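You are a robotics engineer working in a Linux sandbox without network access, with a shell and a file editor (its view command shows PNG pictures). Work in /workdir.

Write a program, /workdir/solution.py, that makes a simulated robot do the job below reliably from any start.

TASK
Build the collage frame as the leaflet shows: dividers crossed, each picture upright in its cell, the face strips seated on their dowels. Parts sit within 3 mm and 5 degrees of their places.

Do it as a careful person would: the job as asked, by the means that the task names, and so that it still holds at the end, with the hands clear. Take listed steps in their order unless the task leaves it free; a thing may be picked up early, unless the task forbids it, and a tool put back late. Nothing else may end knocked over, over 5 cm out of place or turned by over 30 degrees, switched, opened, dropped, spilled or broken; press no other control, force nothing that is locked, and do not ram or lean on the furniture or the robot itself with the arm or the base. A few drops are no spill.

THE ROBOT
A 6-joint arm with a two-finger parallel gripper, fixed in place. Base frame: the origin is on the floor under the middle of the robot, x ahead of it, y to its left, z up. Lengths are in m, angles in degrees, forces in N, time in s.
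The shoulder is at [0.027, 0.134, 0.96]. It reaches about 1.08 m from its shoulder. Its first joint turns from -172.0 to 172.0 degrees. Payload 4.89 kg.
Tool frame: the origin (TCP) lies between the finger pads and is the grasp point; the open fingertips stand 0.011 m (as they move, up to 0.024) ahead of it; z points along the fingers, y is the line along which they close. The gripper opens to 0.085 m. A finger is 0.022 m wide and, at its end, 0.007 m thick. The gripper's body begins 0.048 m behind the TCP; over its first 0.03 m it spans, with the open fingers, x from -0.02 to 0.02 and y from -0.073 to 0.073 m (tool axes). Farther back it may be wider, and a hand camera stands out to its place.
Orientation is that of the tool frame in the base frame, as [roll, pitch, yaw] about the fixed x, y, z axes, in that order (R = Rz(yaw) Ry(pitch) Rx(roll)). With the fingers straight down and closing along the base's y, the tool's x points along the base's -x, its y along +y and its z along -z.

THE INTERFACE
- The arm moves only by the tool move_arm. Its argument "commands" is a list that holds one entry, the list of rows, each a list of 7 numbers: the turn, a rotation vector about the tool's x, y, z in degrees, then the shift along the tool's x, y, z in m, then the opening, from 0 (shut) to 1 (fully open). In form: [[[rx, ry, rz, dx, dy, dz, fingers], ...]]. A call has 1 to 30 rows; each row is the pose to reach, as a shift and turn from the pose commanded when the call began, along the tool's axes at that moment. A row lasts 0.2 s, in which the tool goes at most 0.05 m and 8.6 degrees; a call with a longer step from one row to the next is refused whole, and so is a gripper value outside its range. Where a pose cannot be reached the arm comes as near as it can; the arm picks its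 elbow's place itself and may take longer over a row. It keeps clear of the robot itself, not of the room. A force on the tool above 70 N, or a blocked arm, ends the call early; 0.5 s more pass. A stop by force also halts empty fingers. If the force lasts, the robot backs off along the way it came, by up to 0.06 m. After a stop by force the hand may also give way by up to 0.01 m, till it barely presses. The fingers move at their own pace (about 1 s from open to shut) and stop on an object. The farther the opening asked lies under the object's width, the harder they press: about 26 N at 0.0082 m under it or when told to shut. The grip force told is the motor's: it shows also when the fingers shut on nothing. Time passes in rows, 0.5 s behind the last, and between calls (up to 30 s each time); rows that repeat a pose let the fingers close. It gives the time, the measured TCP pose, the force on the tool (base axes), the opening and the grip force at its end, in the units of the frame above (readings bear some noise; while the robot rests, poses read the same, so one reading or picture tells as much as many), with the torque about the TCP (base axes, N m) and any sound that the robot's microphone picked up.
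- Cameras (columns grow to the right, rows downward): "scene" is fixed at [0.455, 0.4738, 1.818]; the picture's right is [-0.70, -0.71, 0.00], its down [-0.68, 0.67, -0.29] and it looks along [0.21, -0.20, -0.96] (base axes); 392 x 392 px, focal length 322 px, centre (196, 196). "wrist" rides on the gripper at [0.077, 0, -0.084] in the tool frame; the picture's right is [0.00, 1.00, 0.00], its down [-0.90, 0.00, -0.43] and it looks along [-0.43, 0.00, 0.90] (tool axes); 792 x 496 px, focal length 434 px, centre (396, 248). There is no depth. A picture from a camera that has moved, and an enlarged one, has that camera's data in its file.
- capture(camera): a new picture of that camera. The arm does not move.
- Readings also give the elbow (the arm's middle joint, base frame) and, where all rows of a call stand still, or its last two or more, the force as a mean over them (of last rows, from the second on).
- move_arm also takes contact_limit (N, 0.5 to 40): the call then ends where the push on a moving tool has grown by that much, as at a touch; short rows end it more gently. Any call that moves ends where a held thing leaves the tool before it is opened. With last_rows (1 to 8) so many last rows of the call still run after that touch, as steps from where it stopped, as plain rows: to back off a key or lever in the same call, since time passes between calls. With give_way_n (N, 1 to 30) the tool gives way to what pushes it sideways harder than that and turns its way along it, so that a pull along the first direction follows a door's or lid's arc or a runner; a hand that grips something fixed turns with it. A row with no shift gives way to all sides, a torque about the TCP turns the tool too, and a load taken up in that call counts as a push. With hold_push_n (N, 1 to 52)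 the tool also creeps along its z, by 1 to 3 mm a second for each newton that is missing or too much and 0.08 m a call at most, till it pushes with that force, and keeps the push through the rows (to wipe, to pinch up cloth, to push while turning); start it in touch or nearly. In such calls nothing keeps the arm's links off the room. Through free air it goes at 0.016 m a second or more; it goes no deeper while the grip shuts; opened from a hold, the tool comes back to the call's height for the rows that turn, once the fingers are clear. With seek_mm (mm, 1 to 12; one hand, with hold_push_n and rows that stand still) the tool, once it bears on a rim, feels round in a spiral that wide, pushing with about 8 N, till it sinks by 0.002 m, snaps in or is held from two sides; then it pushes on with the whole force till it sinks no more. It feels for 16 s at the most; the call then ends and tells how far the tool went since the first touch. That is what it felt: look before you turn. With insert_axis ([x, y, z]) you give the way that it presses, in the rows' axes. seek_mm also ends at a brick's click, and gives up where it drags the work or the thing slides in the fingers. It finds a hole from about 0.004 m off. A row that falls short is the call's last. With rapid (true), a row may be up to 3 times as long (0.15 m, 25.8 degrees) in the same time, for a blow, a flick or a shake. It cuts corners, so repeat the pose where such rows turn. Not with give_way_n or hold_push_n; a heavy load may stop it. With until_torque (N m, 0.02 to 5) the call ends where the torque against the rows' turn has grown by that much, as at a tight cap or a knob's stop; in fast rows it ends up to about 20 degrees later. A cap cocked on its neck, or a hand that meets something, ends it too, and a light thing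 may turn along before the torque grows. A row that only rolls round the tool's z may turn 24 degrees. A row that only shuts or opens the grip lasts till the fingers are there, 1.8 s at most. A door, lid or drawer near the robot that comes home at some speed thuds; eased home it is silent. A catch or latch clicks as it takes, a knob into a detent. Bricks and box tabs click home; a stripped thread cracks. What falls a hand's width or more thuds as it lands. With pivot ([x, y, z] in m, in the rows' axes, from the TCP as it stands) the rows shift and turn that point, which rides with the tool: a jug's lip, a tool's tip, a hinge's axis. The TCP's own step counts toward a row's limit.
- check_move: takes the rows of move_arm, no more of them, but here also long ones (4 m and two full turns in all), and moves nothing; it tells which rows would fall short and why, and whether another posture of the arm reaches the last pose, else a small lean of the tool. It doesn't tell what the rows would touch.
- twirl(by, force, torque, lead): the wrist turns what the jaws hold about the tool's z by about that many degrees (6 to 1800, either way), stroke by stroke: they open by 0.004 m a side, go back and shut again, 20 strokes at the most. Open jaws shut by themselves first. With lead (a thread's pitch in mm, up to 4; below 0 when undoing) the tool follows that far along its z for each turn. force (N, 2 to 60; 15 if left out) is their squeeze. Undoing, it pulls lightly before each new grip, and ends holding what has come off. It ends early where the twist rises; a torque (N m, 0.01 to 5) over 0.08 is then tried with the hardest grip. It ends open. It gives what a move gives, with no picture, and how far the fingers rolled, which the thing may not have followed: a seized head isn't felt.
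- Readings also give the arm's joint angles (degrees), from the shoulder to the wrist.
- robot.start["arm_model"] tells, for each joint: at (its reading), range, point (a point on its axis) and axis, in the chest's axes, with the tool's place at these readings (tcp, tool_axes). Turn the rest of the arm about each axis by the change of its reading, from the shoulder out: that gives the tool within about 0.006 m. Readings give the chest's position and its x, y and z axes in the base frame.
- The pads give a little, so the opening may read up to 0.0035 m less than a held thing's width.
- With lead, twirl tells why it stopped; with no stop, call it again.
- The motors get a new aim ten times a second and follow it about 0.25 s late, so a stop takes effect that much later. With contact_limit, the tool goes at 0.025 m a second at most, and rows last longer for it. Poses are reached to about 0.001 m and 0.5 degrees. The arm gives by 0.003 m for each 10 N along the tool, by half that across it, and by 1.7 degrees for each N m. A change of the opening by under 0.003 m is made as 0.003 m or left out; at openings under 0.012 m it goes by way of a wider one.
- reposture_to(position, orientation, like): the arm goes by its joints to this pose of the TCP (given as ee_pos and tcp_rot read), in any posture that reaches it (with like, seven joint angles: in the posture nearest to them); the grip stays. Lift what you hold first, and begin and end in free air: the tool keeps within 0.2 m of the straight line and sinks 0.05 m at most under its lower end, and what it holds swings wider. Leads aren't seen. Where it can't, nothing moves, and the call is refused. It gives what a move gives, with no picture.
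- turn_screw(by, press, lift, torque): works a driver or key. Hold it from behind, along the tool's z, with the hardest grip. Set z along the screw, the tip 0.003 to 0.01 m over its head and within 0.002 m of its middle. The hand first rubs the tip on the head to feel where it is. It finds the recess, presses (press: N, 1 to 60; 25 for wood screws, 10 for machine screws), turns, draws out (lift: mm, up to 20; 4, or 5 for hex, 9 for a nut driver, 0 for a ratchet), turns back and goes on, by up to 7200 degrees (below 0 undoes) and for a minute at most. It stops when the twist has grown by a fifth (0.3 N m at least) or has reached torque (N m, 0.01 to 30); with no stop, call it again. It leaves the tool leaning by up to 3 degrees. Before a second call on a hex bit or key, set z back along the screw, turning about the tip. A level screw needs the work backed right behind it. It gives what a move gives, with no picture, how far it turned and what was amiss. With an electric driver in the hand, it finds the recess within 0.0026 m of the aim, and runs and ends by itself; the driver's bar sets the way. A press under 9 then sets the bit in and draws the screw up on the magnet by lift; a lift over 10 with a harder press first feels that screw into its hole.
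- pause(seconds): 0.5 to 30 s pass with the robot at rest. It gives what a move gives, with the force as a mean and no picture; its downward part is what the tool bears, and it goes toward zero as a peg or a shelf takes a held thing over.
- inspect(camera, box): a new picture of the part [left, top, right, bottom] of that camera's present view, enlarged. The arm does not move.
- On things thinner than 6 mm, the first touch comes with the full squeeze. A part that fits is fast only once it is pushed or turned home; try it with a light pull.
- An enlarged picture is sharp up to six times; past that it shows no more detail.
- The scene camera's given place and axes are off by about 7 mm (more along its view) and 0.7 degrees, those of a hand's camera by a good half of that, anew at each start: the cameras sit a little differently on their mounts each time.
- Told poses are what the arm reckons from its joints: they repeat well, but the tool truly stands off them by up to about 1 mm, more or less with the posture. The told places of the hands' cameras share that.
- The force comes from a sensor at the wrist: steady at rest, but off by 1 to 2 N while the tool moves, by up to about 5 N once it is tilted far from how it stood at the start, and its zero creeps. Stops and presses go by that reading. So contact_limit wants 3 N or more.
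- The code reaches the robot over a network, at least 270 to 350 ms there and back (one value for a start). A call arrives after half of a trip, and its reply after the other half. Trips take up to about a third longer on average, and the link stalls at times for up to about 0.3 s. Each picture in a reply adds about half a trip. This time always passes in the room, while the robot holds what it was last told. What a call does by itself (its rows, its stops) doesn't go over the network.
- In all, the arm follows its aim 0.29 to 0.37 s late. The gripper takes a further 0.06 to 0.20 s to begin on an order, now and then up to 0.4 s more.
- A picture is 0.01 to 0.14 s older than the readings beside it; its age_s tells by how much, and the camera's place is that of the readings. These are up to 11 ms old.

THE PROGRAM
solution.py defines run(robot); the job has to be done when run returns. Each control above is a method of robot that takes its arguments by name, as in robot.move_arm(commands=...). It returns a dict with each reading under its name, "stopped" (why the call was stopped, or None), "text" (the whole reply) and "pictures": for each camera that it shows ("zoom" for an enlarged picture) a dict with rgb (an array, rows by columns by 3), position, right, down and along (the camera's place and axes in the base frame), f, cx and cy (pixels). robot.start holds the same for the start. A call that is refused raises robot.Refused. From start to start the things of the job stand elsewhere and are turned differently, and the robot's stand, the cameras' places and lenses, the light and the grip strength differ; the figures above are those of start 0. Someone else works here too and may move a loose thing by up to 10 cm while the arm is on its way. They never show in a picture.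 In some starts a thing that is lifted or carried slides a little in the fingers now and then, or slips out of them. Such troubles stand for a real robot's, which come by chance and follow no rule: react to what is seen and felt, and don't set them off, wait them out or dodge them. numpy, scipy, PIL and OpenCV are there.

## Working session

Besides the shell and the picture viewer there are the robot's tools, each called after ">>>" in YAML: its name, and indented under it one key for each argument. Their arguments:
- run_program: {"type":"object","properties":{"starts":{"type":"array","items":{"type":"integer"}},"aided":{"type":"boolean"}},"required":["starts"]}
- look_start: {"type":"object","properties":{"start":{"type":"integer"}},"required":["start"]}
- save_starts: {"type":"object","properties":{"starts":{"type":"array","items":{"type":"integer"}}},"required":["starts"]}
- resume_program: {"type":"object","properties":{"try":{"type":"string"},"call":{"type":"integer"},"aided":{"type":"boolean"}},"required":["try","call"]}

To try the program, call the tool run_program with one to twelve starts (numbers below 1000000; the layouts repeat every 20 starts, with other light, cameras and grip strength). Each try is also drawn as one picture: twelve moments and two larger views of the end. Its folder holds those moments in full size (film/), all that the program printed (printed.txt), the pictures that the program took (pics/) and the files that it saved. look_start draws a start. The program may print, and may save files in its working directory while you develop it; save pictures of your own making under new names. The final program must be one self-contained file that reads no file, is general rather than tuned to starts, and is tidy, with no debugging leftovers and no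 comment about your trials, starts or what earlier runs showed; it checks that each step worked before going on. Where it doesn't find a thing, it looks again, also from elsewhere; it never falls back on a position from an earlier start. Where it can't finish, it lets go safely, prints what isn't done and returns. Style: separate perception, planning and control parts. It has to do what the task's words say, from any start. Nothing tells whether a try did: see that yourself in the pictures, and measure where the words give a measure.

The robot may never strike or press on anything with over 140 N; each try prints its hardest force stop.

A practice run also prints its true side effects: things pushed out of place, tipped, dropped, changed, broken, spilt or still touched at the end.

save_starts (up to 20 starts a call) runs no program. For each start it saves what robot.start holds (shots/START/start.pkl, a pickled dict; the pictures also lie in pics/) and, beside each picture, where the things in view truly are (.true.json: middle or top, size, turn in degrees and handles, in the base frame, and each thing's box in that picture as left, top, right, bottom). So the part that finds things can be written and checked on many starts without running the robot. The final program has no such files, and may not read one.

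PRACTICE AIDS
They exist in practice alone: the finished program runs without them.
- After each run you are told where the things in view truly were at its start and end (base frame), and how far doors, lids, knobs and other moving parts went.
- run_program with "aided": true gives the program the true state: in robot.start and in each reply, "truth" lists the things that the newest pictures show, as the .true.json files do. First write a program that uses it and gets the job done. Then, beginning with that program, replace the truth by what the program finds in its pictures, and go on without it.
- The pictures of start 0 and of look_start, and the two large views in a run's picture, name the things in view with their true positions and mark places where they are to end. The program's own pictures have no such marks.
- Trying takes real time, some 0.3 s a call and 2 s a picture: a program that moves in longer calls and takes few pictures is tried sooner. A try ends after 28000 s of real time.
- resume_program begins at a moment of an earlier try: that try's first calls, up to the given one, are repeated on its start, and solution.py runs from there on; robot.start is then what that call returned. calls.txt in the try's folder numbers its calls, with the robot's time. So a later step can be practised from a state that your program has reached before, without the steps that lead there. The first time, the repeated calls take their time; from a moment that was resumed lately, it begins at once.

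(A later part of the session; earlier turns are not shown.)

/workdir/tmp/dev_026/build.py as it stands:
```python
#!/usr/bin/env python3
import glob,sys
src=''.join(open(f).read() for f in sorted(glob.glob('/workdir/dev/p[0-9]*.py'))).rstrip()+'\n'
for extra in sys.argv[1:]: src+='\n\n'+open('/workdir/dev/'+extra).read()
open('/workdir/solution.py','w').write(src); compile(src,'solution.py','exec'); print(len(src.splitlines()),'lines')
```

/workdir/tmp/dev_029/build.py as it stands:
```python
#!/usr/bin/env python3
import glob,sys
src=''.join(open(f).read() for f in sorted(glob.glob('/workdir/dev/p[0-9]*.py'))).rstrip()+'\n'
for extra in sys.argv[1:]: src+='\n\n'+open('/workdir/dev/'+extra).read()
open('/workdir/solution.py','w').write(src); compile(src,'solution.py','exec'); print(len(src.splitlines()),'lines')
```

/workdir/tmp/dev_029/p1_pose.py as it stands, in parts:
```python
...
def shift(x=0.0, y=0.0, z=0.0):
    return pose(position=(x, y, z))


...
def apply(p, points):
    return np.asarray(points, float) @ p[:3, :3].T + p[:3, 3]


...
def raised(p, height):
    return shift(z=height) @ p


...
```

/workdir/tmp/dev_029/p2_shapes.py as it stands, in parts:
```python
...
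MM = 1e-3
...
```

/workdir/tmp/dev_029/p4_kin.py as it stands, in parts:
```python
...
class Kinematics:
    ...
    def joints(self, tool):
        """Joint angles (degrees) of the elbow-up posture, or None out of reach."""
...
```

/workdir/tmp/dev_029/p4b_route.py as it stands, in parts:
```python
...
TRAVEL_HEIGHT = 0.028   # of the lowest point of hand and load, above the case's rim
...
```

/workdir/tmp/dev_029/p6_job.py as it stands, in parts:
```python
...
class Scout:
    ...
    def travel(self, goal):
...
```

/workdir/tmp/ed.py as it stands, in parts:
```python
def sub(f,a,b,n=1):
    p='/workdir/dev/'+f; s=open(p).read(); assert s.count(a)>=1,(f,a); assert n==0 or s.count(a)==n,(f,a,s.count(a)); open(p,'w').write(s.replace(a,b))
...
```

```bash
cd /workdir; ls; wc -l dev/p*.py; cat tmp/t_route.py; cat dev/p4b_route.py
```

```text
dev
pics
runs
shots
solution.py
start0
tmp
v
    14 dev/p0_head.py
    76 dev/p1_pose.py
   224 dev/p2_shapes.py
   140 dev/p2b_kit.py
   205 dev/p3a_view.py
   155 dev/p3b_fit.py
   287 dev/p3c_find.py
    92 dev/p3d_track.py
    64 dev/p4_kin.py
    82 dev/p4b_route.py
   236 dev/p4c_grasp.py
    88 dev/p5_arm.py
   125 dev/p6_job.py
   310 dev/p7_build.py
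  2098 total
exec(open('/workdir/dev/lib.py').read())
L,op,vs=loadlog('030_start70'); b=Bench(vs[167].case); b.leaflet=find_leaflet(vs[1:22],b)
pl=GraspPlanner(L['start'],op,b)
tw=lambda t: from_twist(np.r_[np.array(t[:3])*1e-3,np.radians(t[3:])])
p=b.case@tw([-46.39, 436.82, -7.48, 1.49, -52.01, -159.63]); hold=tw([59.26, 0.0, 20.29, 0.0, 0.0, 180.0])@DOWN
goal=p@hold@shift(z=-APPROACH); pts=hand_points(.085); start=vs[167].tool
up,over=pl.aloft(start,pts),pl.aloft(goal,pts); ob=b.obstacles()
for n,t in (('start',start),('up',up),('over',over),('goal',goal)): print(n,t[:3,3],pl.kinematics.joints(t),pl.room(t,pts,ob))
s=pl.sweep(up,over); print(s and [round(pl.room(t,pts,ob,.004),4) for t in s]); print(pl.route(start,goal,pts) is None)
@lru_cache(maxsize=None)
def hand_outline(millimetres):
    """Points along the hand's edges at this opening, in the tool's axes."""
    return np.vstack([Shape(finger_solids(millimetres * MM)).outline, Shape(PALM, spacing=12 * MM).outline])


def hand_points(width, held=None):
    points = hand_outline(int(round(width / MM)))
    return points if held is None else np.vstack([points, apply(held.pose, held.kind.shape.outline)])


WRIST_RADIUS = 0.068    # of the room that each of the wrist's joints takes up
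SIGHT_TILT = 15.5       # degrees between the fingers and the middle of the camera's unobstructed field
TRAVEL_HEIGHT = 0.028   # of the lowest point of hand and load, above the case's rim
APPROACH = 0.04         # the last, guarded stretch of the way to a part
RELEASE = 0.008         # how much wider than a part the fingers open to let go of it


class Planner:
    """Finds poses and routes that the arm can reach without touching anything."""

    def __init__(self, start, optics, bench):
        self.kinematics, self.optics, self.bench = Kinematics(start), optics, bench

    def room(self, tool, points, obstacles, enough=0.01):
        """The clearance of these points of the tool, and of the wrist; -1 out of reach."""
        angles = self.kinematics.joints(tool)
        if angles is None:
            return -1.0
        wrist = obstacles.clearance(self.kinematics.forward(angles)[1], WRIST_RADIUS + enough) - WRIST_RADIUS
        return min(obstacles.clearance(apply(tool, points), enough), wrist)

    def viewpoint(self, point, distance, heading, tilt):
        """A free pose that looks at the point, as nearly as may be from the side asked for."""
        obstacles, hand = self.bench.obstacles(), hand_points(FULL_OPENING)
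        changes = itertools.product(range(-180, 180, 15), range(-12, 49, 6), (0, 0.04, 0.08))
        for swing, lean, back in sorted(changes, key=lambda c: abs(c[0]) / 4 + abs(c[1]) + 300 * c[2]):
            tool = hand_turn(heading + swing, tilt + lean - SIGHT_TILT)
            sight = self.optics.mount[:3, 3] + (distance + back) * turn(Y, -SIGHT_TILT)[:3, 2]
            tool[:3, 3] = point - tool[:3, :3] @ sight
            if self.room(tool, hand, obstacles, 0.03) >= 0.03 and self.kinematics.joints(shift(0.01) @ tool) is not None:
                return tool
        return None

    def aloft(self, tool, points):
        """The pose straight above, at which it is safe to travel."""
        return raised(tool, max(self.bench.case[2, 3] + TRAVEL_HEIGHT - apply(tool, points)[:, 2].min(), 0.0))

    def sweep(self, a, b):
        """Poses along a straight line, turning the way that the joints allow; None if out of reach."""
        first, last = self.kinematics.joints(a), self.kinematics.joints(b)
        if first is None or last is None:
            return None
        for count in range(int(gap(a, b)[0] / 0.035) + 1, 200):
            path = [pose(self.kinematics.forward(first + (last - first) * share)[0][:3, :3], blend(a, b, share)[:3, 3])
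                    for share in np.linspace(0, 1, count + 1)]
            if max(gap(p, q)[1] for p, q in zip(path, path[1:])) < 7.5:
                return path[1:]
        return None

    def route(self, start, goal, points):
        """Poses that lead up, across and down to the goal; None if there is no way."""
        obstacles, up, over = self.bench.obstacles(), self.aloft(start, points), self.aloft(goal, points)
        middle = self.sweep(up, over)
        if middle is None:
            return None
        middle = middle[(len(middle) - 1) // 2]
        for back, rise in ((0, 0), (0, 0.03), (0.08, 0), (0.08, 0.04), (0.16, 0.03), (0.16, 0.1), (0.05, 0.2)):
            via = self.aloft(shift(-back, 0, rise) @ middle, points)
            legs = [self.sweep(up, via), self.sweep(via, over)] if back or rise else [self.sweep(up, over)]
            if all(legs) and all(self.room(tool, points, obstacles, 0.004) >= 0.004 for leg in legs for tool in leg):
                return straight(start, up, 0.015) + sum(legs, []) + straight(over, goal, 0.02)
        return None


def straight(a, b, step):
    """Poses from a (left out) to b, this far apart."""
    distance, angle = gap(a, b)
    count = int(np.ceil(max(distance / step, angle / 6) - 1e-3))
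    return [blend(a, b, (k + 1) / count) for k in range(count)]
```

```bash
cd /workdir; cat dev/p4c_grasp.py; cat dev/p4_kin.py
```

```text
# ======================================================================================
# Planning: grasps
# ======================================================================================

@dataclass(frozen=True)
class Handling:
    """How one family of parts is held and put in (mm)."""

    depths: tuple       # of the fingertips below the part's top, the best first
    plays: tuple        # between each pad and the part on the way down
    end_margin: float   # how far from its end the middle of the pads must stay
    end_in_view: float  # how far its end should lie beyond the hand camera, along the tool's x
    hover: float        # above its seat, while it is lined up
    aside: float        # outward of its seat, while it is measured
    let_go: float       # the most that it may be above its seat when the fingers open
    looseness: float    # its play in its seat, as a multiple of a divider's
    via: tuple = ()     # (y, z) from its seat on the way down, to pass its neighbours' mitres


HANDLING = {"divider": Handling((10, 8, 6), (6, 3.5, 2), 12, 1, 17, 12, 1, 1.0),
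            "block": Handling((7, 5.5), (8, 5, 3), 12, 0, 21, 0, 10, 1.7),
            "strip": Handling((12.5, 11), (7, 4, 2.5), 35, 9, 21, 33, 4, 2.0, ((-3, 21), (-3, 12), (0, 12)))}
SIDE_ROOM = 1.5 * MM    # between the open fingers and what is beside them
PLAIN_GRASP = 6.0       # a grasp that costs more is only used to put the part down for a better one
MOST_LEAN = 74          # degrees of the fingers from straight down, near the table
TOPPLE_TILTS = (18, 21, 25)     # degrees above level that tip over a divider standing on a pad
RESTING_TILT = 7                # at which it neither tips nor slides
PITCHES = (0, 8, -8, 16, -16, 25, -25, 35, 45, 60)
SIDE_DEPTHS = {"divider": (6, 3), "block": (12, 8), "strip": (20, 17)}

# How a part may be let go on its way to upright, the best first. It falls onto the nearest face from there.
STOPOVERS = {"divider": [turn(X, roll) for roll in (0, 90, -90, 135, -135)],
             "block": [np.eye(4)] + [turn(axis, way * tilt) for tilt in (15, 30, 90, 100) for axis in (X, Y) for way in both(1)],
             "strip": [turn(X, roll) for roll in (0, 12, -12, 24, -24, 32, -32, 40, -40, 90, 104, 110, 115, 180)]}


@dataclass
class Grasp:
    hold: np.ndarray    # the tool in the part's axes
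    width: float
    opening: float
    cost: float = 0.0
    depth: float = np.inf


def grip_box(kind, inward):
    """Middle and size of what the pads close on, and the depths to go to. An upturned strip offers its narrow underside."""
    if kind.family == "strip" and inward[2] > 0:
        return DOWEL_Y * MM * Y, kind.size - 6 * MM * Y, (6, 4.5)
    return np.zeros(3), kind.size, HANDLING[kind.family].depths if inward[2] else SIDE_DEPTHS[kind.family]


def make_hold(kind, inward, closing, depth, offset, pitch):
    """The tool's pose in the part's axes, with the fingertips this deep under the face that they pass."""
    along, (middle, size, _) = np.cross(closing, inward), grip_box(kind, inward)
    tips = pose(np.column_stack([along, closing, inward]), middle + offset * along + (depth - abs(inward @ size) / 2) * inward)
    return tips @ turn(Y, pitch) @ shift(z=-fingertip(abs(closing @ size)))


def lowest_axis(p):
    """That of a part's axes which points down the most."""
    return min((X, -X, Y, -Y, Z, -Z), key=lambda axis: p[2, :3] @ axis)


def seats_of(place):
    return [place.seat, place.seat @ turn(Z, 180)] if place.kind.family == "divider" else [place.seat]


class GraspPlanner(Planner):
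    """Chooses how to take a part, and how to bring it to its place."""

    def grasps(self, kind, inward, centred=False):
        """The ways to take a part with the fingers pointing about along one of its axes, the best first."""
        handling, found = HANDLING[kind.family], []
        _, size, depths = grip_box(kind, inward)
        for closing in (X, -X, Y, -Y, Z, -Z):
            width, reach = abs(closing @ size), abs(np.cross(closing, inward) @ size) / 2
            if closing @ inward or width > 0.06:
                continue
            best = max(reach - self.optics.mount[0, 3] - handling.end_in_view * MM, -0.008) * (inward[2] < 0 and reach > 0.03)
            offsets = [x for x in best + spread(0.12, 0.008) if abs(x) < max(reach - handling.end_margin * MM, MM)]
            if kind.family == "strip" and closing[2]:
                offsets = [x for x in offsets if np.abs(kind.marks - x).min() > 0.017]
            offsets, pitches = ((0, -0.004, 0.004), (0,)) if centred else (offsets, PITCHES)
            for (deep, depth), (tight, play), offset, pitch in itertools.product(
                    enumerate(depths), enumerate(handling.plays), offsets, pitches):
                cost = deep + 1.2 * tight + abs(pitch) / 5 + max(offset - best, 4 * (best - offset)) / 0.016
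                found.append((cost, closing, depth * MM, offset, pitch, width, width + 2 * play * MM))
        for cost, closing, depth, offset, pitch, width, opening in sorted(found, key=lambda g: g[0]):
            yield Grasp(make_hold(kind, inward, closing, depth, offset, pitch), width, opening, cost, depth)

    def plain_grasps(self, part):
        """The grasps from above that are good enough to bring a part to its place."""
        upright = lean_of(part.pose[:3, 2]) < 55
        return itertools.takewhile(lambda grasp: upright and grasp.cost < PLAIN_GRASP, self.grasps(part.kind, -Z))

    def can_hold(self, p, grasp, obstacles, margin=SIDE_ROOM):
        """Whether the hand has room at a part at p and on its way there. The margin may be less below the fingers."""
        tool, hand = p @ grasp.hold, hand_points(grasp.opening + 2 * (SIDE_ROOM - margin))
        return (self.room(tool, hand, obstacles) >= margin and self.room(tool, hand_points(grasp.width), obstacles) > 0
                and self.room(tool @ shift(z=-APPROACH), hand, obstacles) >= margin
                and self.kinematics.joints(shift(0.004, 0, 0.06) @ tool) is not None)

    def difficulty(self, part):
        """The cost of the best plain grasp that the part offers where it lies; it is high if there is none."""
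        obstacles = self.bench.obstacles(part)
        costs = (grasp.cost for grasp in self.plain_grasps(part) if self.can_hold(part.pose, grasp, obstacles))
        return next(costs, PLAIN_GRASP + lean_of(part.pose[:3, 2]) // 55)

    def release_height(self, kind, seat, hold, width, obstacles):
        """The least height above its seat at which the hand has room with this part; None if it is too high."""
        tool = self.bench.case @ seat @ hold
        hand = np.vstack([hand_points(width), hand_points(width + RELEASE)])
        if self.kinematics.joints(shift(0.004, 0, 0.06) @ tool) is None:
            return None
        heights = np.arange(0, HANDLING[kind.family].let_go + 0.1, 0.5) * MM
        if self.room(raised(tool, heights[-1]), hand, obstacles) < 0.6 * MM:
            return None
        return next(h for h in heights if self.room(raised(tool, h), hand, obstacles) >= 0.6 * MM)

    def direct_grasp(self, part, place, obstacles):
        """(grasp, seat) to bring the part straight to its place, or None."""
        best, least = None, PLAIN_GRASP
        for grasp in itertools.takewhile(lambda g: g.cost < least, self.plain_grasps(part)):
            if not self.can_hold(part.pose, grasp, obstacles):
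                continue
            tight = 3 - min(self.room(part.pose @ grasp.hold, hand_points(grasp.opening), obstacles) / MM, 3)
            for seat in seats_of(place):
                height = self.release_height(part.kind, seat, grasp.hold, grasp.width, obstacles)
                if height is not None:
                    rolls = [self.kinematics.joints(p @ grasp.hold)[5] for p in (part.pose, self.bench.case @ seat)]
                    cost = grasp.cost + tight + 0.1 * height / MM + np.abs(rolls).sum() / 400
                    if cost < least:
                        best, least = (grasp, seat), cost
        return best

    def free_spots(self, part, stance, obstacles):
        """Poses in this stance with room around, the nearest first.

        A strip goes on the rails, a flat divider across the case, where it can be gripped deeply, and all else on the mat."""
        kind, body = part.kind, np.vstack([solid.corners for solid in part.kind.body])
        stance, room = raised(stance, -apply(stance, body)[:, 2].min()), 0.004
        if kind.family == "strip":
            spots = [shift(0, y * MM, RAIL_TOP) @ turn(Z, way) @ stance for y in range(200, 385, 12) for way in (0, 180)]
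        elif lies_flat(kind, stance):
            spots = [shift(0, y * MM) @ turn(Z, way) @ stance for y in (0, 61, -61) for way in (0, 180)]
        else:
            spots = [shift(x * MM, y * MM, MAT) @ turn(Z, way) @ stance for way in range(0, 360, 45)
                     for x in range(-165, 76, 24) for y in range(-390, 391, 30)]
            spots, room = [p for p in spots if np.all(np.abs(apply(p, body)[:, :2] + (0.035, 0)) < (0.155, 0.42))], 0.012
        spots = [self.bench.case @ spot for spot in spots]
        spots.sort(key=lambda p: np.linalg.norm(p[:3, 3] - part.pose[:3, 3]) + np.abs(p[:3, 0] - part.pose[:3, 0]).sum() / 20)
        return [p for p in spots if obstacles.clearance(apply(p, kind.shape.outline) + room * Z, room) > 0.95 * room]

    def parking(self, part, place, grasp, spots, obstacles):
        """One of the spots at which the part can be let go with this grasp, and taken well again; or None."""
        grasp = replace(grasp, opening=grasp.width + RELEASE)
        for drop in (0.0, 2 * MM, 4 * MM):
            for p in itertools.islice((p for p in spots[:150] if self.can_hold(raised(p, drop), grasp, obstacles, 0.6 * MM)), 30):
                if lean_of(p[:3, 2]) > 1 or self.direct_grasp(replace(part, pose=p), place, obstacles):
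                    return raised(p, drop)
        return None

    def detour(self, part, place, obstacles):
        """(grasp, spot) to put the part down in a better stance or where there is more room; or None."""
        kind = part.kind
        options = list(self.grasps(kind, lowest_axis(part.pose)))
        possible = lru_cache(None)(lambda k: self.can_hold(part.pose, options[k], obstacles, 0.6 * MM))
        for stance in (s for s in STOPOVERS[kind.family] if lean_of(s[:3, 2]) < lean_of(part.pose[:3, 2]) + 20):
            lowest = apply(stance, kind.shape.corners)[:, 2].min() - (0.016 if kind.family == "strip" else 0.003)
            clear = (k for k, g in enumerate(options) if lean_of(-(stance @ g.hold)[:3, 2]) < MOST_LEAN
                     and apply(stance @ g.hold, hand_points(g.width))[:, 2].min() > lowest and possible(k))
            chosen = [options[k] for k in itertools.islice(clear, 0, 24, 3)]
            spots = self.free_spots(part, stance, obstacles) if chosen else []
            for grasp in chosen:
                spot = self.parking(part, place, grasp, spots, obstacles)
                if spot is not None:
                    return grasp, spot
        return None

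    def slanted_grasp(self, part, obstacles):
        """A grasp across the corners, or a very shallow one, of a part that offers no other; or None."""
        corners, options = np.vstack([solid.corners for solid in part.kind.body]), []
        for roll in (0, 15, -15, 30, -30, 44, -44):
            squares = self.grasps(part.kind, lowest_axis(part.pose @ turn(X, roll)))
            for square, deeper in itertools.product(itertools.islice(squares, 600), (0.0, 0.003, 0.006) if roll else (-0.0025,)):
                hold = turn(X, roll) @ square.hold
                across = apply(inverse(hold), corners)[:, 1]
                width, cost = np.ptp(across), square.cost + abs(roll) / 15 - deeper / 0.002
                if square.depth + deeper > 2.9 * MM:
                    hold = hold @ shift(0, across.min() + width / 2, deeper)
                    options.append(Grasp(hold, width, width + square.opening - square.width, cost))
        options.sort(key=lambda grasp: grasp.cost)
        return next((grasp for grasp in options if self.can_hold(part.pose, grasp, obstacles, 0.6 * MM)), None)

    def edge_grasp(self, part, obstacles):
        """A grasp across the middle of a divider that lies flat, with the fingertips well past it; or None."""
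        options = self.grasps(part.kind, lowest_axis(part.pose), centred=True) if lies_flat(part.kind, part.pose) else ()
        options = [grasp for grasp in options if grasp.depth > 5 * MM and self.can_hold(part.pose, grasp, obstacles)]
        return min(options, key=lambda g: g.cost + abs(self.kinematics.joints(part.pose @ g.hold)[5]) / 400, default=None)

    def upswing(self, held):
        """How to swing the fingers up till a divider, held by its edges, would topple towards the palm; or None.

        Gives a function for the tool's pose at a tilt above level. The divider's lower edge comes onto the lower pad."""
        obstacles, points, way = self.bench.obstacles(), hand_points(0.024, held), np.sign(held.pose[1, 2])
        for height, y, pointing in itertools.product(np.arange(0.17, 0.36, 0.02), (0.28, -0.25, 0.0), (135, 120, 150, -135, 105)):
            point = apply(self.bench.case, (-0.08, y, MAT + height))
            start = shift(*point) @ hand_turn(heading_of(point - self.kinematics.base) + pointing - 90 * way)

            def tilted(tilt):
                return start @ turn(X, -way * (90 + tilt))

            if all(self.room(tilted(tilt), points, obstacles, 0.02) >= 0.02 for tilt in range(max(TOPPLE_TILTS), -91, -5)):
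                return tilted
        return None

    def slide_out(self, part, obstacles):
        """(tool, move) to press the shut fingers on a hemmed-in part and draw it to where it can be gripped; or None."""
        inward, heading = lowest_axis(part.pose), heading_of(part.pose[:3, 0])
        top, options = apply(part.pose, -inward * part.kind.size / 2), list(self.grasps(part.kind, inward, centred=True))
        outline = apply(raised(part.pose, 2 * MM), part.kind.shape.outline)
        for distance, way in itertools.product((0.006, 0.01, 0.014, 0.02, 0.03), (90, -90, 0, 180, 45, -45, 135, -135)):
            move = distance * turn(Z, heading + way)[:3, 0]
            stations = np.outer((0.3, 0.6, 1.0), move)
            if (apply(inverse(self.bench.case), top + move)[0] < TABLE_FRONT + 0.012
                    or any(obstacles.clearance(outline + station) < 0 for station in stations)
                    or not any(self.can_hold(shift(*move) @ part.pose, grasp, obstacles, 0.6 * MM) for grasp in options)):
                continue
            for lead, twist in itertools.product((0.0, 0.003), (0, 180, 90, 270)):
                tool = shift(*top + lead * unit(move)) @ hand_turn(heading + twist) @ shift(z=-fingertip(0))
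                if all(self.room(shift(*station) @ tool, hand_points(0), obstacles) > 1.5 * MM for station in (0 * move, *stations)):
                    return tool, move
        return None


# ======================================================================================
# Planning: reach, clearance, viewpoints and routes
# ======================================================================================

class Kinematics:
    """Closed-form kinematics of the arm, with its lengths taken from the robot's own model."""

    def __init__(self, start):
        model = start["arm_model"]
        real = [0, 1, 3, 4, 5, 6]
        points = np.array(model["point"])[real] + start["chest position"]
        axes = np.array(model["axis"])[real]
        tcp = np.array(model["tcp"]) + start["chest position"]
        side = unit(axes[1])
        in_plane = points - np.outer((points - points[0]) @ side, side)
        self.base = points[0]
        self.offset = (points[5] - points[0]) @ side
        self.upper = np.linalg.norm(in_plane[2] - in_plane[1])
        self.fore = np.linalg.norm(in_plane[3] - in_plane[2])
        self.link = (points[5] - points[4]) @ -axes[4]
        self.hand = (tcp - points[4]) @ axes[5]
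        self.limits = np.array(model["range"])[real] + [4.0, -4.0]
        self.limits[2, 0] = 14.0

    def joints(self, tool):
        """Joint angles (degrees) of the elbow-up posture, or None out of reach."""
        x, z = tool[:3, 0], tool[:3, 2]
        wrist = tool[:3, 3] - self.hand * z - self.base
        radius = np.hypot(wrist[0], wrist[1])
        if radius < self.offset + 0.12:
            return None
        pan = np.arctan2(wrist[1], wrist[0]) - np.arcsin(self.offset / radius)
        out, side = np.array([np.cos(pan), np.sin(pan), 0.0]), np.array([-np.sin(pan), np.cos(pan), 0.0])
        if abs(z @ side) > 0.93:
            return None
        link = unit(np.cross(z, side))
        reach, height = (wrist - self.link * link) @ out, (wrist - self.link * link)[2]
        cosine = (reach ** 2 + height ** 2 - self.upper ** 2 - self.fore ** 2) / (2 * self.upper * self.fore)
        if abs(cosine) > 1.0:
            return None
        elbow = np.arccos(cosine)
        lift = np.arctan2(reach, height) - np.arctan2(self.fore * np.sin(elbow), self.upper + self.fore * cosine)
        bend = lift + elbow + np.arctan2(link[2], link @ out)
        roll = np.arctan2(-x @ np.cross(z, link), -x @ link)
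        angles = np.degrees([pan, lift, elbow, bend, np.arccos(z @ side), roll])
        inside = np.all(angles >= self.limits[:, 0]) and np.all(angles <= self.limits[:, 1])
        return angles if inside else None

    def forward(self, angles):
        """The tool's pose, and the middles of the arm's bulky joints near the hand."""
        pan, lift, elbow, bend, swing, roll = np.radians(angles)
        out, side = np.array([np.cos(pan), np.sin(pan), 0.0]), np.array([-np.sin(pan), np.cos(pan), 0.0])
        forearm_end = (self.base + self.upper * (np.sin(lift) * out + np.cos(lift) * Z)
                       + self.fore * (np.sin(lift + elbow) * out + np.cos(lift + elbow) * Z))
        rise = bend - lift - elbow
        link = np.cos(rise) * out + np.sin(rise) * Z
        z = np.cos(swing) * side + np.sin(swing) * np.cross(side, link)
        x = -np.cos(roll) * link - np.sin(roll) * np.cross(z, link)
        corner = forearm_end + self.offset * side
        wrist = corner + self.link * link
        tool = pose(np.column_stack([x, np.cross(z, x), z]), wrist + self.hand * z)
        return tool, np.array([forearm_end, (forearm_end + corner) / 2, corner, (corner + wrist) / 2, wrist])
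```

```bash
cd /workdir; python3 - <<'E'
exec(open('/workdir/tmp/ed.py').read())
sub('p4b_route.py','''        """The pose straight above, at which it is safe to travel."""
        return raised(tool, max(self.bench.case[2, 3] + TRAVEL_HEIGHT - apply(tool, points)[:, 2].min(), 0.0))
''','''        """The pose above, at which it is safe to travel. It is drawn in a little where the arm's reach ends."""
        above = raised(tool, max(self.bench.case[2, 3] + TRAVEL_HEIGHT - apply(tool, points)[:, 2].min(), 0.0))
        options = (shift(-back * MM) @ above for back in (0, 4, 8, 12, 16))
        return next((p for p in options if self.kinematics.joints(p) is not None), above)
''')
E
python3 dev/build.py d_log.py; python3 tmp/t_route.py; cat dev/p5_arm.py dev/p6_job.py
```

```text
2173 lines
start [0.6237 0.5846 0.8893] [ 31.8693  45.1649  67.1273 118.2025  74.4598 -69.2089] 0.009999999999999995
up [0.6237 0.5846 0.8893] [ 31.8693  45.1649  67.1273 118.2025  74.4598 -69.2089] 0.009999999999999995
over [0.5483 0.6283 0.8353] [ 50.0656  74.1488  16.0078  64.2112 115.7608  43.4163] 0.009999999999999995
goal [0.5563 0.6283 0.813 ] [ 49.6731  76.3648  14.7663  65.3568 115.932   43.0239] 0.009999999999999995
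[0.004, 0.004, 0.004, 0.004, 0.004, 0.004, 0.004, 0.004, 0.004, 0.004, 0.004, 0.004, 0.004, 0.004, 0.004, 0.004]
False
# ======================================================================================
# Control: the arm
# ======================================================================================

class Mishap(Exception):
    """A step did not go as planned; it is worth looking again and trying anew."""


class Arm:
    """Moves the tool to poses in the base frame."""

    def __init__(self, robot):
        self.robot, self.opening = robot, FULL_OPENING
        self.note(robot.start)
        self.aim = self.tool    # the commanded pose, from which the rows count
        self.grip = None        # the least and the most that the thing in the fingers may measure across

    def note(self, reply):
        self.tool, self.width, self.force = told_tool(reply), reply["gripper_width"], np.array(reply["force"])

    def spans(self, *widths):
        """Whether the fingers stand as they would on a thing of this width, or of one between these."""
        return max(min(widths) - 5 * MM, 1.2 * MM) < self.width < max(widths) + 2.5 * MM

    def follow(self, path, **options):
        """Runs through the poses. Returns why it was stopped, or None."""
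        for first in range(0, len(path), 30):
            stretch = path[first:first + 30]
            steps = [to_twist(inverse(self.aim) @ tool) for tool in stretch]
            rows = [np.r_[np.degrees(t[3:]), t[:3], self.opening / FULL_OPENING].tolist() for t in steps]
            try:
                reply = self.robot.move_arm(commands=[rows], **options)
            except self.robot.Refused as refusal:
                raise Mishap(f"a move was refused ({refusal})") from refusal
            self.note(reply)
            distance, angle = gap(stretch[-1], self.tool)
            astray = reply["stopped"] or distance > 1.5 * MM or angle > 0.8
            self.aim = blend(stretch[-1], self.tool, 1.0 if astray else 0.25)
            if self.grip and not self.spans(*self.grip):
                self.grip = None
                raise Mishap("the part slipped out of the fingers")
            if reply["stopped"]:
                return reply["stopped"]
        return None

    def move(self, goal, step=0.015):
        return self.follow(straight(self.aim, goal, step) + [goal])

    def feel(self, goal, limit=5.0, step=0.004, via=()):
        """Goes straight to the goal unless it touches something. Returns whether it was stopped."""
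        corners = [self.aim, *via, goal]
        path = [tool for a, b in zip(corners, corners[1:]) for tool in straight(a, b, step) + [b]]
        return self.follow(path, contact_limit=limit) is not None

    def settle(self, goal):
        for _ in range(3):
            distance, angle = gap(self.tool, goal)
            if distance > 0.8 * MM or angle > 0.5:
                self.move(goal)

    def line_up(self, goal, misfit):
        """Comes down to the goal till misfit(tool) is about 1 or less. Returns whether it touched something.

        The arm moves in whole millimetres and half degrees. A small wobble on the way changes what is left over."""
        above = raised(goal, 0.009)
        for attempt in range(20):
            roll, pitch = turn(X, (-2.5, 2.5)[attempt % 2]), turn(Y, (1.7, -1.7)[attempt % 2])
            wobble = [above, above @ roll, above @ roll @ pitch, above @ pitch] if attempt else []
            if self.follow(straight(self.aim, above, 0.005) + wobble + [above] + straight(above, goal, 0.003) + [goal], contact_limit=5.0):
                return True
            if misfit(self.tool) < 1 + attempt / 15:
                break
        return False

    def set_opening(self, width):
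        self.opening, self.grip = float(np.clip(width, 0.0, FULL_OPENING)), None
        self.follow([self.aim] * (3 + int(abs(self.width - self.opening) / 0.015)))

    def close_on(self, *widths):
        """Shuts the fingers. Returns whether they hold a thing of this width, or of one between these."""
        self.set_opening(0.0)
        self.grip = widths if self.spans(*widths) else None
        return self.grip is not None

    def picture(self):
        return self.robot.capture(camera="wrist")["pictures"]["wrist"]


# ======================================================================================
# Control: looking about
# ======================================================================================

BENCH_GUESS = shift(0.72, 0.17, 0.769)      # only tells where to look first
SEARCH = [(0.04, 0.0), (0.04, 0.25), (0.04, -0.25), (-0.12, 0.12), (-0.12, -0.12), (0.04, 0.5), (0.04, -0.5)]
CALIBRATION = [(0.0, 0.13, 0.29, 0, 10), (0.08, 0.0, 0.27, 90, 20), (0.0, 0.0, 0.25, 160, 0), (0.0, 0.0, 0.23, 0, 32),
               (0.0, -0.13, 0.29, 0, 10), (-0.11, 0.0, 0.28, -100, 15)]
SURVEY = ([(-0.13, y, 0, 5) for y in (-0.38, -0.14, 0.14, 0.40)] + [(0.07, y, 0, 12) for y in (0.45, 0.22, -0.20, -0.40)]
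          + [(x, y, heading, 15) for x, y, heading in ((-0.10, -0.42, -80), (0.0, -0.25, -80), (-0.12, -0.08, -80),
                                                       (-0.12, 0.12, 80), (0.0, 0.28, 80), (-0.10, 0.42, 80), (0.0, 0.52, 70))])
AROUND = [(-0.05, 0.0, 0, -5), (0.05, 0.0, 0, 25), (0.0, 0.06, 70, 22), (0.0, -0.06, -70, 22)]


class Scout:
    """Carries the hand camera about and keeps the picture of the bench up to date."""

    def __init__(self, robot):
        self.arm, self.optics, self.bench = Arm(robot), Optics(robot.start), Bench(BENCH_GUESS)
        self.planner = GraspPlanner(robot.start, self.optics, self.bench)
        self.held = None    # the part in the hand, with its pose in the tool's axes

    def travel(self, goal):
        points = hand_points(max(self.arm.width, self.arm.opening), self.held)
        path = self.planner.route(self.arm.aim, goal, points)
        if path is None:
            raise Mishap("found no free way for the arm")
        stopped = self.arm.follow(path + [goal])
        if stopped:
            raise Mishap(f"the arm was stopped on its way ({stopped})")

    def look(self):
        return View(self.arm.picture(), self.optics, self.arm.tool, self.arm.width)

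    def look_at(self, sights):
        """Views of (point, distance, heading, tilt), as far as they can be reached."""
        views = []
        for sight in sights:
            tool = self.planner.viewpoint(*sight)
            if tool is not None and self.planner.route(self.arm.aim, tool, hand_points(self.arm.opening)):
                self.travel(tool)
                views.append(self.look())
        return views

    def locate_case(self):
        """Finds the case and calibrates the hand camera on it."""
        for distance, (x, y) in itertools.product((0.5, 0.42), SEARCH):
            self.bench.case = BENCH_GUESS
            for view in self.look_at([(BENCH_GUESS[:3, 3] + (x, y, 0), distance, 0, 12)]):
                rough = find_case(view, BENCH_GUESS[2, 3])
                if rough is not None:
                    self.bench.case = rough
                    views = self.look_at([(apply(rough, (x, y, 0)), *sight) for x, y, *sight in CALIBRATION])
                    case = calibrate(self.optics, views, rough)
                    if case is not None:
                        self.bench.case = case
                        return views
        raise Mishap("the frame's case was not found")

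    def measure_case(self, views, in_front=()):
        case = track_case(views, self.bench, in_front)
        if case is not None:
            self.bench.case = case

    def survey(self, swing=0):
        sights = [(apply(self.bench.case, (x, y, MAT)), 0.35, heading + swing, tilt) for x, y, heading, tilt in SURVEY]
        return self.look_at(sights)

    def take_stock(self, views, least=GOOD_FIT):
        find_bars(views, self.bench, least)
        find_blocks(views, self.bench, least - 0.08)

    def look_round(self):
        """Finds the case, the leaflet and the loose parts."""
        views = self.locate_case() + self.survey()
        self.bench.leaflet = find_leaflet(views, self.bench)
        self.take_stock(views)

    def look_closely(self, p, distance=0.22):
        """Views of a part at p from two sides, with its length across the picture."""
        outward = heading_of(p[:3, 3] - self.planner.kinematics.base)
        heading = outward + (heading_of(p[:3, 0]) - outward) % 180 - 90
        return self.look_at([(p[:3, 3], distance, heading, tilt) for tilt in (-12, 32)])

    def search_around(self, point):
        """Looks anew at everything near a point, and for whatever is missing there."""
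        outward = heading_of(point - self.planner.kinematics.base)
        views = self.look_at([(point + (x, y, 0), 0.3, outward + heading, tilt) for x, y, heading, tilt in AROUND])
        self.measure_case(views)
        for part in [part for part in self.bench.loose if np.linalg.norm(part.pose[:3, 3] - point) < 0.16]:
            self.update(part, find_again(facing(views, part.kind, part.pose, 4), part, self.bench))
        self.take_stock(views)

    def update(self, part, seen):
        """Replaces what was known of a part by what was seen of it, which may be nothing."""
        self.bench.loose = [other for other in self.bench.loose
                            if other is not part and not (seen and seen.picture and other.picture is seen.picture)]
        if seen:
            self.bench.loose.append(seen)

    def awkwardness(self, part):
        """What lies on the frame has to go first; what is hemmed in or has to be turned over goes last."""
        on_frame = np.all(np.abs(apply(inverse(self.bench.case), part.pose[:3, 3])[:2]) < (0.11, 0.13))
        return -1.0 if on_frame else self.planner.difficulty(part) + (part.merit < GOOD_FIT + 0.15) / 2

    def find(self, place):
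        """A part for this place, measured from close by. Looks further and further if need be."""
        for attempt in range(5):
            part = min(filter(place.takes, self.bench.loose), key=self.awkwardness, default=None)
            if part is None:
                views = self.survey(swing=25 * (attempt % 3 - 1))
                self.measure_case(views)
                self.take_stock(views, FAINT_FIT)
                if not any(map(place.takes, self.bench.loose)):
                    self.bench.refuted.clear()
                continue
            seen = find_again(self.look_closely(part.pose), part, self.bench)
            self.update(part, seen)
            if seen and place.takes(seen):
                return seen
            self.bench.refuted.append(part)
            self.search_around(part.pose[:3, 3])
        raise Mishap(f"no {place.name} was found")
```

```bash
cd /workdir; cat dev/p7_build.py
```

```text
# ======================================================================================
# Control: handling the parts
# ======================================================================================

# Where to aim (mm along and across a divider, degrees) when it has not gone in at the first try.
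NUDGES = np.array([(0, 0, 0), (0, 0, 0), (0.5, 0, 0), (-0.5, 0, 0), (0, 0.35, 0), (0, -0.35, 0),
                   (0, 0, 0.2), (0, 0, -0.2), (1, 0, 0), (-1, 0, 0)])


def height_above(kind, p, seat):
    """How far the highest corner of a part at p is above where it would be in its seat."""
    return (apply(p, kind.shape.corners) - apply(seat, kind.shape.corners))[:, 2].max()


def misfit(kind, p, seat):
    """How far the underside of a part at p lies beside its seat, in units of what is good enough."""
    ends = np.array([(x, 0, -1) for x in both(1)]) * kind.size / 2
    if kind.family == "strip":
        ends = np.array([(x, DOWEL_Y * MM, -(9 + DOWEL_LENGTH) * MM) for x in kind.marks])
    return np.max(np.abs(apply(inverse(seat) @ p, ends) - ends)[:, :2] / (0.3 * MM, 0.24 * MM))


class Handler(Scout):
    """Picks parts up, turns them over and puts them down."""

    @property
    def carried(self):
        """The held part, with its pose in the base frame."""
        return replace(self.held, pose=self.arm.tool @ self.held.pose)

    def check_hold(self):
        """Measures how the part sits in the fingers. Returns the view."""
        view = self.look()
        fit = track_held(view, self.held)
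        if fit.quality < 0.45:
            raise Mishap(f"the {self.held.name} is not in the fingers as it should be")
        self.held.pose = inverse(view.tool) @ fit.pose
        return view

    def check_picture(self, view):
        """Makes sure that a block in the fingers shows the picture that it was taken for, and the right way up."""
        part, doubt = read_block([view], self.carried.pose) or (None, 0.0)
        if doubt < -1.0 and (part.picture is not self.held.picture or gap(part.pose, self.carried.pose)[1] > 90):
            self.held = replace(part, pose=inverse(view.tool) @ part.pose)
            raise Mishap("the block in the fingers is not what it was taken for")

    def check_lying(self, part):
        """Makes sure that the part still lies where it was seen, and measures it once more."""
        fit = track_part(self.look(), part, self.bench.solids(part))
        if fit.quality < 0.25 or gap(fit.pose, part.pose)[0] > 3 * MM:
            raise Mishap(f"the {part.name} has moved")
        part.pose = fit.pose

    def pick(self, part, grasp, *other_widths):
        arm = self.arm
        self.travel(part.pose @ grasp.hold @ shift(z=-APPROACH))
        arm.set_opening(grasp.opening)
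        self.check_lying(part)
        tool, deeper = part.pose @ grasp.hold, 3 * MM if grasp.depth < 4 * MM else 0.0
        arm.settle(tool @ shift(z=-APPROACH))
        if arm.feel(tool @ shift(z=deeper), limit=4.0):
            if (inverse(tool) @ arm.tool)[2, 3] < -2 * MM:
                raise Mishap(f"the fingers met something on their way to the {part.name}")
            arm.move(raised(arm.aim, MM))
        self.bench.loose.remove(part)
        if not arm.close_on(grasp.width, *other_widths):
            self.bench.refuted.append(part)
            raise Mishap(f"the fingers did not close on the {part.name}")
        self.held = replace(part, pose=inverse(grasp.hold))
        arm.move(raised(arm.aim, 0.025), step=0.006)

    def release(self):
        """Lets go and draws the fingers back."""
        self.held = None
        self.arm.set_opening(min(self.arm.width + RELEASE, FULL_OPENING))
        self.arm.move(self.arm.aim @ shift(z=-0.03), step=0.008)

    def lower(self, spot, deeper=0.0):
        """Brings the held part down to this pose, or till it touches."""
        tool = spot @ inverse(self.held.pose)
        self.travel(raised(tool, 0.02))
        self.arm.feel(raised(tool, -deeper), limit=5.0, step=0.0025)

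    def put_down(self, spot):
        self.lower(spot, deeper=3 * MM if np.abs(spot[2, :3]).max() > 0.999 else 0.0)
        self.bench.loose.append(self.carried)
        self.release()

    def parking(self, place):
        """A spot at which to put the held part down as it is held, if possible upright."""
        part, obstacles = self.carried, self.bench.obstacles()
        grasp = Grasp(inverse(self.held.pose), self.arm.width, self.arm.width + RELEASE)
        for stance in (s for s in STOPOVERS[part.kind.family] if lean_of(-(s @ grasp.hold)[:3, 2]) < MOST_LEAN):
            spot = self.planner.parking(part, place, grasp, self.planner.free_spots(part, stance, obstacles), obstacles)
            if spot is not None:
                return spot
        raise Mishap(f"found no room to put the {part.name} down")

    def stand_up(self, part, place, grasp):
        """Takes a flat divider by its edges, lets it topple onto a pad, grips its faces and stands it on the mat."""
        arm, kind = self.arm, part.kind
        self.pick(part, grasp)
        view = self.look()
        self.held.pose = max((self.held.pose, self.held.pose @ turn(X, 180)), key=lambda p: marks_support([view], kind, view.tool @ p, ()))
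        tilted = self.planner.upswing(self.held)
        if tilted is None:
            raise Mishap(f"found no room to turn the {part.name}")
        path = [tilted(tilt) for tilt in np.linspace(-90, RESTING_TILT, 20)]
        self.travel(path[0])
        arm.follow(path)
        for peak in TOPPLE_TILTS:
            arm.set_opening(kind.size[2] + 4 * MM)
            arm.follow([tilted(peak - short) for short in (11, 7, 4, 2, 1, 0, 0, 6, 12)] + path[-1:] * 2)
            toppled = arm.close_on(kind.size[1])
            if toppled or not arm.spans(kind.size[2]):
                break
        arm.follow(path[::-1])
        if not toppled:
            arm.close_on(kind.size[2])
            raise Mishap(f"the {part.name} did not topple in the fingers")
        self.held.pose = inverse(make_hold(kind, -Z, Y, 0.014, 0.0, 0.0))
        self.lower(self.parking(place), deeper=5 * MM)
        arm.move(raised(arm.aim, MM))
        arm.set_opening(kind.size[1] + RELEASE)
        arm.close_on(kind.size[1])
        self.bench.loose.append(self.carried)
        self.release()

    def slide(self, part, tool, move):
        """Draws a part along under the shut fingers."""
        arm = self.arm
        self.travel(raised(tool, APPROACH))
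        self.check_lying(part)
        arm.set_opening(0.0)
        if not arm.feel(raised(tool, -0.005), limit=4.0):
            raise Mishap(f"the fingers did not meet the {part.name}")
        arm.follow(straight(arm.aim, shift(*move) @ arm.aim, 0.0015), hold_push_n=6.0)
        part.pose = shift(*move) @ part.pose
        arm.move(raised(arm.aim, APPROACH), step=0.008)

    def free_hand(self, place):
        """Puts down whatever is in the fingers, and takes the hand up."""
        if self.held and self.arm.grip:
            try:
                self.arm.move(raised(self.arm.aim, 0.02), step=0.006)
                self.put_down(self.parking(place))
            except Mishap:
                if self.arm.grip:
                    self.arm.feel(raised(self.arm.aim, self.bench.case[2, 3] + TABLE - self.arm.aim[2, 3]), step=0.005)
        self.release()
        self.arm.move(self.planner.aloft(self.arm.aim, hand_points(FULL_OPENING)))
        self.arm.set_opening(FULL_OPENING)


# ======================================================================================
# Control: building
# ======================================================================================

TRIES = 16  # for each place; turning a part over takes some of them


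class Builder(Handler):
    """Takes the parts one by one and puts them in their places."""

    def level_on_rim(self, beside):
        """Presses the held divider on the rim beside its slots, which levels it and tells how deep it is held."""
        arm, on_rim, load = self.arm, raised(beside, -FLOOR), self.arm.force[2]
        stopped = arm.feel(raised(on_rim, -0.005) @ inverse(self.held.pose), limit=7.0, step=0.0025)
        if not stopped and arm.force[2] < load + 3.0:
            raise Mishap(f"the {self.held.name} did not meet the rim")
        self.held.pose = inverse(arm.tool) @ raised(arm.tool @ self.held.pose, (on_rim - arm.tool @ self.held.pose)[2, 3])
        arm.move(raised(arm.aim, 0.01), step=0.005)

    def insert(self, place, seat):
        """Lines the held part up over its seat and lowers it in."""
        arm, kind, handling = self.arm, place.kind, HANDLING[place.kind.family]
        hover, aside = handling.hover * MM, shift(y=-handling.aside * MM)
        for x, y, yaw in NUDGES * handling.looseness:
            self.travel(raised(self.bench.case @ seat @ aside, hover + 0.009) @ inverse(self.held.pose))
            if kind.family == "divider":
                self.level_on_rim(self.bench.case @ seat @ aside)
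            self.measure_case([self.check_hold()], [self.carried])
            hold, target = inverse(self.held.pose), self.bench.case @ seat @ shift(x * MM, y * MM) @ turn(Z, yaw)
            release = self.planner.release_height(kind, seat, hold, arm.width, self.bench.obstacles())
            if release is None:
                break
            if not arm.line_up(raised(target, hover) @ hold, lambda tool: misfit(kind, tool @ self.held.pose, target)):
                via = [shift(*target[:3, :3] @ (0, y * MM, z * MM - hover)) @ arm.aim for y, z in handling.via]
                arm.feel(raised(arm.aim, release - hover), limit=6.0, step=0.002, via=via)
            if height_above(kind, arm.tool @ self.held.pose, target) < (handling.let_go + 1.5) * MM:
                return self.release()
            arm.move(raised(arm.aim, hover + 0.009 - (arm.tool @ self.held.pose - target)[2, 3]), step=0.006)
        raise Mishap(f"the {place.name} did not go in")

    def press(self, place):
        """Pushes a part home with the shut fingers. Returns how far it is then felt to stand above its seat."""
        arm, kind, target = self.arm, place.kind, self.bench.target(place)
        spots = {"divider": [(x, 0) for x in both(0.055)], "block": [(0, 0)]}.get(kind.family)
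        arm.set_opening(0.0)
        obstacles, felt = self.bench.obstacles(), []
        for x, y in spots or [(x, DOWEL_Y * MM) for x in kind.marks]:
            top = shift(*apply(target, (x, y, kind.size[2] / 2)))
            tools = [top @ hand_turn(heading_of(target[:3, 0]) + way) @ shift(z=-fingertip(0)) for way in (0, 180, 90, 270)]
            tools = [tool for tool in tools if self.planner.room(raised(tool, 0.012), hand_points(0), obstacles) > 0]
            for tool in sorted(tools, key=lambda t: gap(t, arm.tool)[1])[:1]:
                self.travel(raised(tool, 0.018))
                arm.feel(raised(tool, -0.012), limit=12.0 if spots else 30.0, step=0.003)
                felt.append(abs(arm.tool - tool)[2, 3])
                arm.move(raised(tool, 0.03))
        return max(felt, default=np.inf)

    def seat_height(self, place):
        """Looks how far the part stands above its seat; infinite if it is not there."""
        self.arm.set_opening(FULL_OPENING)
        views = self.look_closely(self.bench.target(place))
        self.measure_case(views, [Part(place.kind, self.bench.target(place))])
        target = self.bench.target(place)
        fit = track_seated(views, Part(place.kind, target), self.bench.solids())
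        beside = np.linalg.norm((fit.pose - target)[:2, 3])
        return height_above(place.kind, fit.pose, target) if fit.quality > 0.4 and beside < 3 * MM else np.inf

    def confirm(self, place):
        """Checks that the part is home, and presses it if it is not quite."""
        height = self.seat_height(place)
        if 1.5 * MM < height < 0.012:
            felt = self.press(place)
            height = self.seat_height(place) - (1.5 * MM if felt < 1.2 * MM else 0.0)
        place.filled = height < 2.4 * MM
        if not place.filled:
            place.doubts += 1
            self.bench.loose.append(Part(place.kind, self.bench.target(place), place.picture))
            raise Mishap(f"the {place.name} is not seated")

    def advance(self, place):
        """Gets a part into this place, or else into a stance from which that can be done."""
        self.arm.set_opening(FULL_OPENING)
        part = self.find(place)
        obstacles = self.bench.obstacles(part)
        home = any(np.less(gap(part.pose, self.bench.case @ seat), (4 * MM, 10)).all() for seat in seats_of(place))
        if home and place.doubts % 3 != 2:
            self.bench.loose.remove(part)
            self.confirm(place)
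        elif plan := self.planner.direct_grasp(part, place, obstacles):
            self.pick(part, plan[0])
            view = self.check_hold()
            if place.picture:
                self.check_picture(view)
            self.insert(place, plan[1])
            self.confirm(place)
        elif grasp := self.planner.edge_grasp(part, obstacles):
            self.stand_up(part, place, grasp)
        elif plan := self.planner.detour(part, place, obstacles):
            self.pick(part, plan[0])
            self.put_down(plan[1])
        elif plan := self.planner.slide_out(part, obstacles):
            self.slide(part, *plan)
        elif grasp := self.planner.slanted_grasp(part, obstacles):
            self.pick(part, grasp, *part.kind.size[1:])     # it may turn square to the pads
            self.put_down(self.parking(place))
        else:
            place.doubts = 0
            raise Mishap(f"found no way to take the {part.name}")

    def recover(self, place):
        """Frees the hand and looks at what has become of the things around it."""
        spot = self.arm.tool[:3, 3] + 0.02 * self.arm.tool[:3, 2]
        self.free_hand(place)
        self.search_around(np.r_[spot[:2], self.bench.case[2, 3] + FLOOR])

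    def do_step(self, places):
        """Fills the places of one step of the leaflet. Returns whether they are all filled."""
        tries = dict.fromkeys(places, 0)

        def order(place):
            return tries[place] // 5, min(map(self.awkwardness, filter(place.takes, self.bench.loose)), default=99)

        while waiting := [place for place in places if not place.filled and tries[place] < TRIES]:
            place = min(waiting, key=order)
            tries[place] += 1
            try:
                self.advance(place)
            except Mishap as mishap:
                print(f"{place.name}: {mishap}")
                with suppress(Mishap):
                    self.recover(place)
        return all(place.filled for place in places)

    def build(self):
        self.look_round()
        for _, places in itertools.groupby(self.bench.places, key=lambda place: place.step):
            if not self.do_step(list(places)):
                break

    def finish(self):
        """Takes the hand well clear of the bench and tells what is left undone."""
        undone = [place for place in self.bench.places if not place.filled]
        with suppress(Mishap):
            self.free_hand(undone[0] if undone else None)
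            self.travel(shift(*self.bench.case[:3, 3] + (-0.2, 0, 0.25)) @ hand_turn())
        print("Not done: " + ", ".join(place.name for place in undone) if undone else "The frame is built.")


def run(robot):
    builder = Builder(robot)
    try:
        builder.build()
    except Mishap as mishap:
        print(mishap)
    finally:
        builder.finish()
```

```bash
cd /workdir; grep -n "drawn in a little" dev/p4b_route.py; python3 dev/build.py d_log.py; rm -rf tmp/dev_030; cp -r dev tmp/dev_030; df -h /workdir | tail -1; free -m | head -2
```

```text
46:        """The pose above, at which it is safe to travel. It is drawn in a little where the arm's reach ends."""
2173 lines
/dev/vda        252G  7.9G   74G  10% /
               total        used        free      shared  buff/cache   available
Mem:            3984         359        3473          13         388        3625
```

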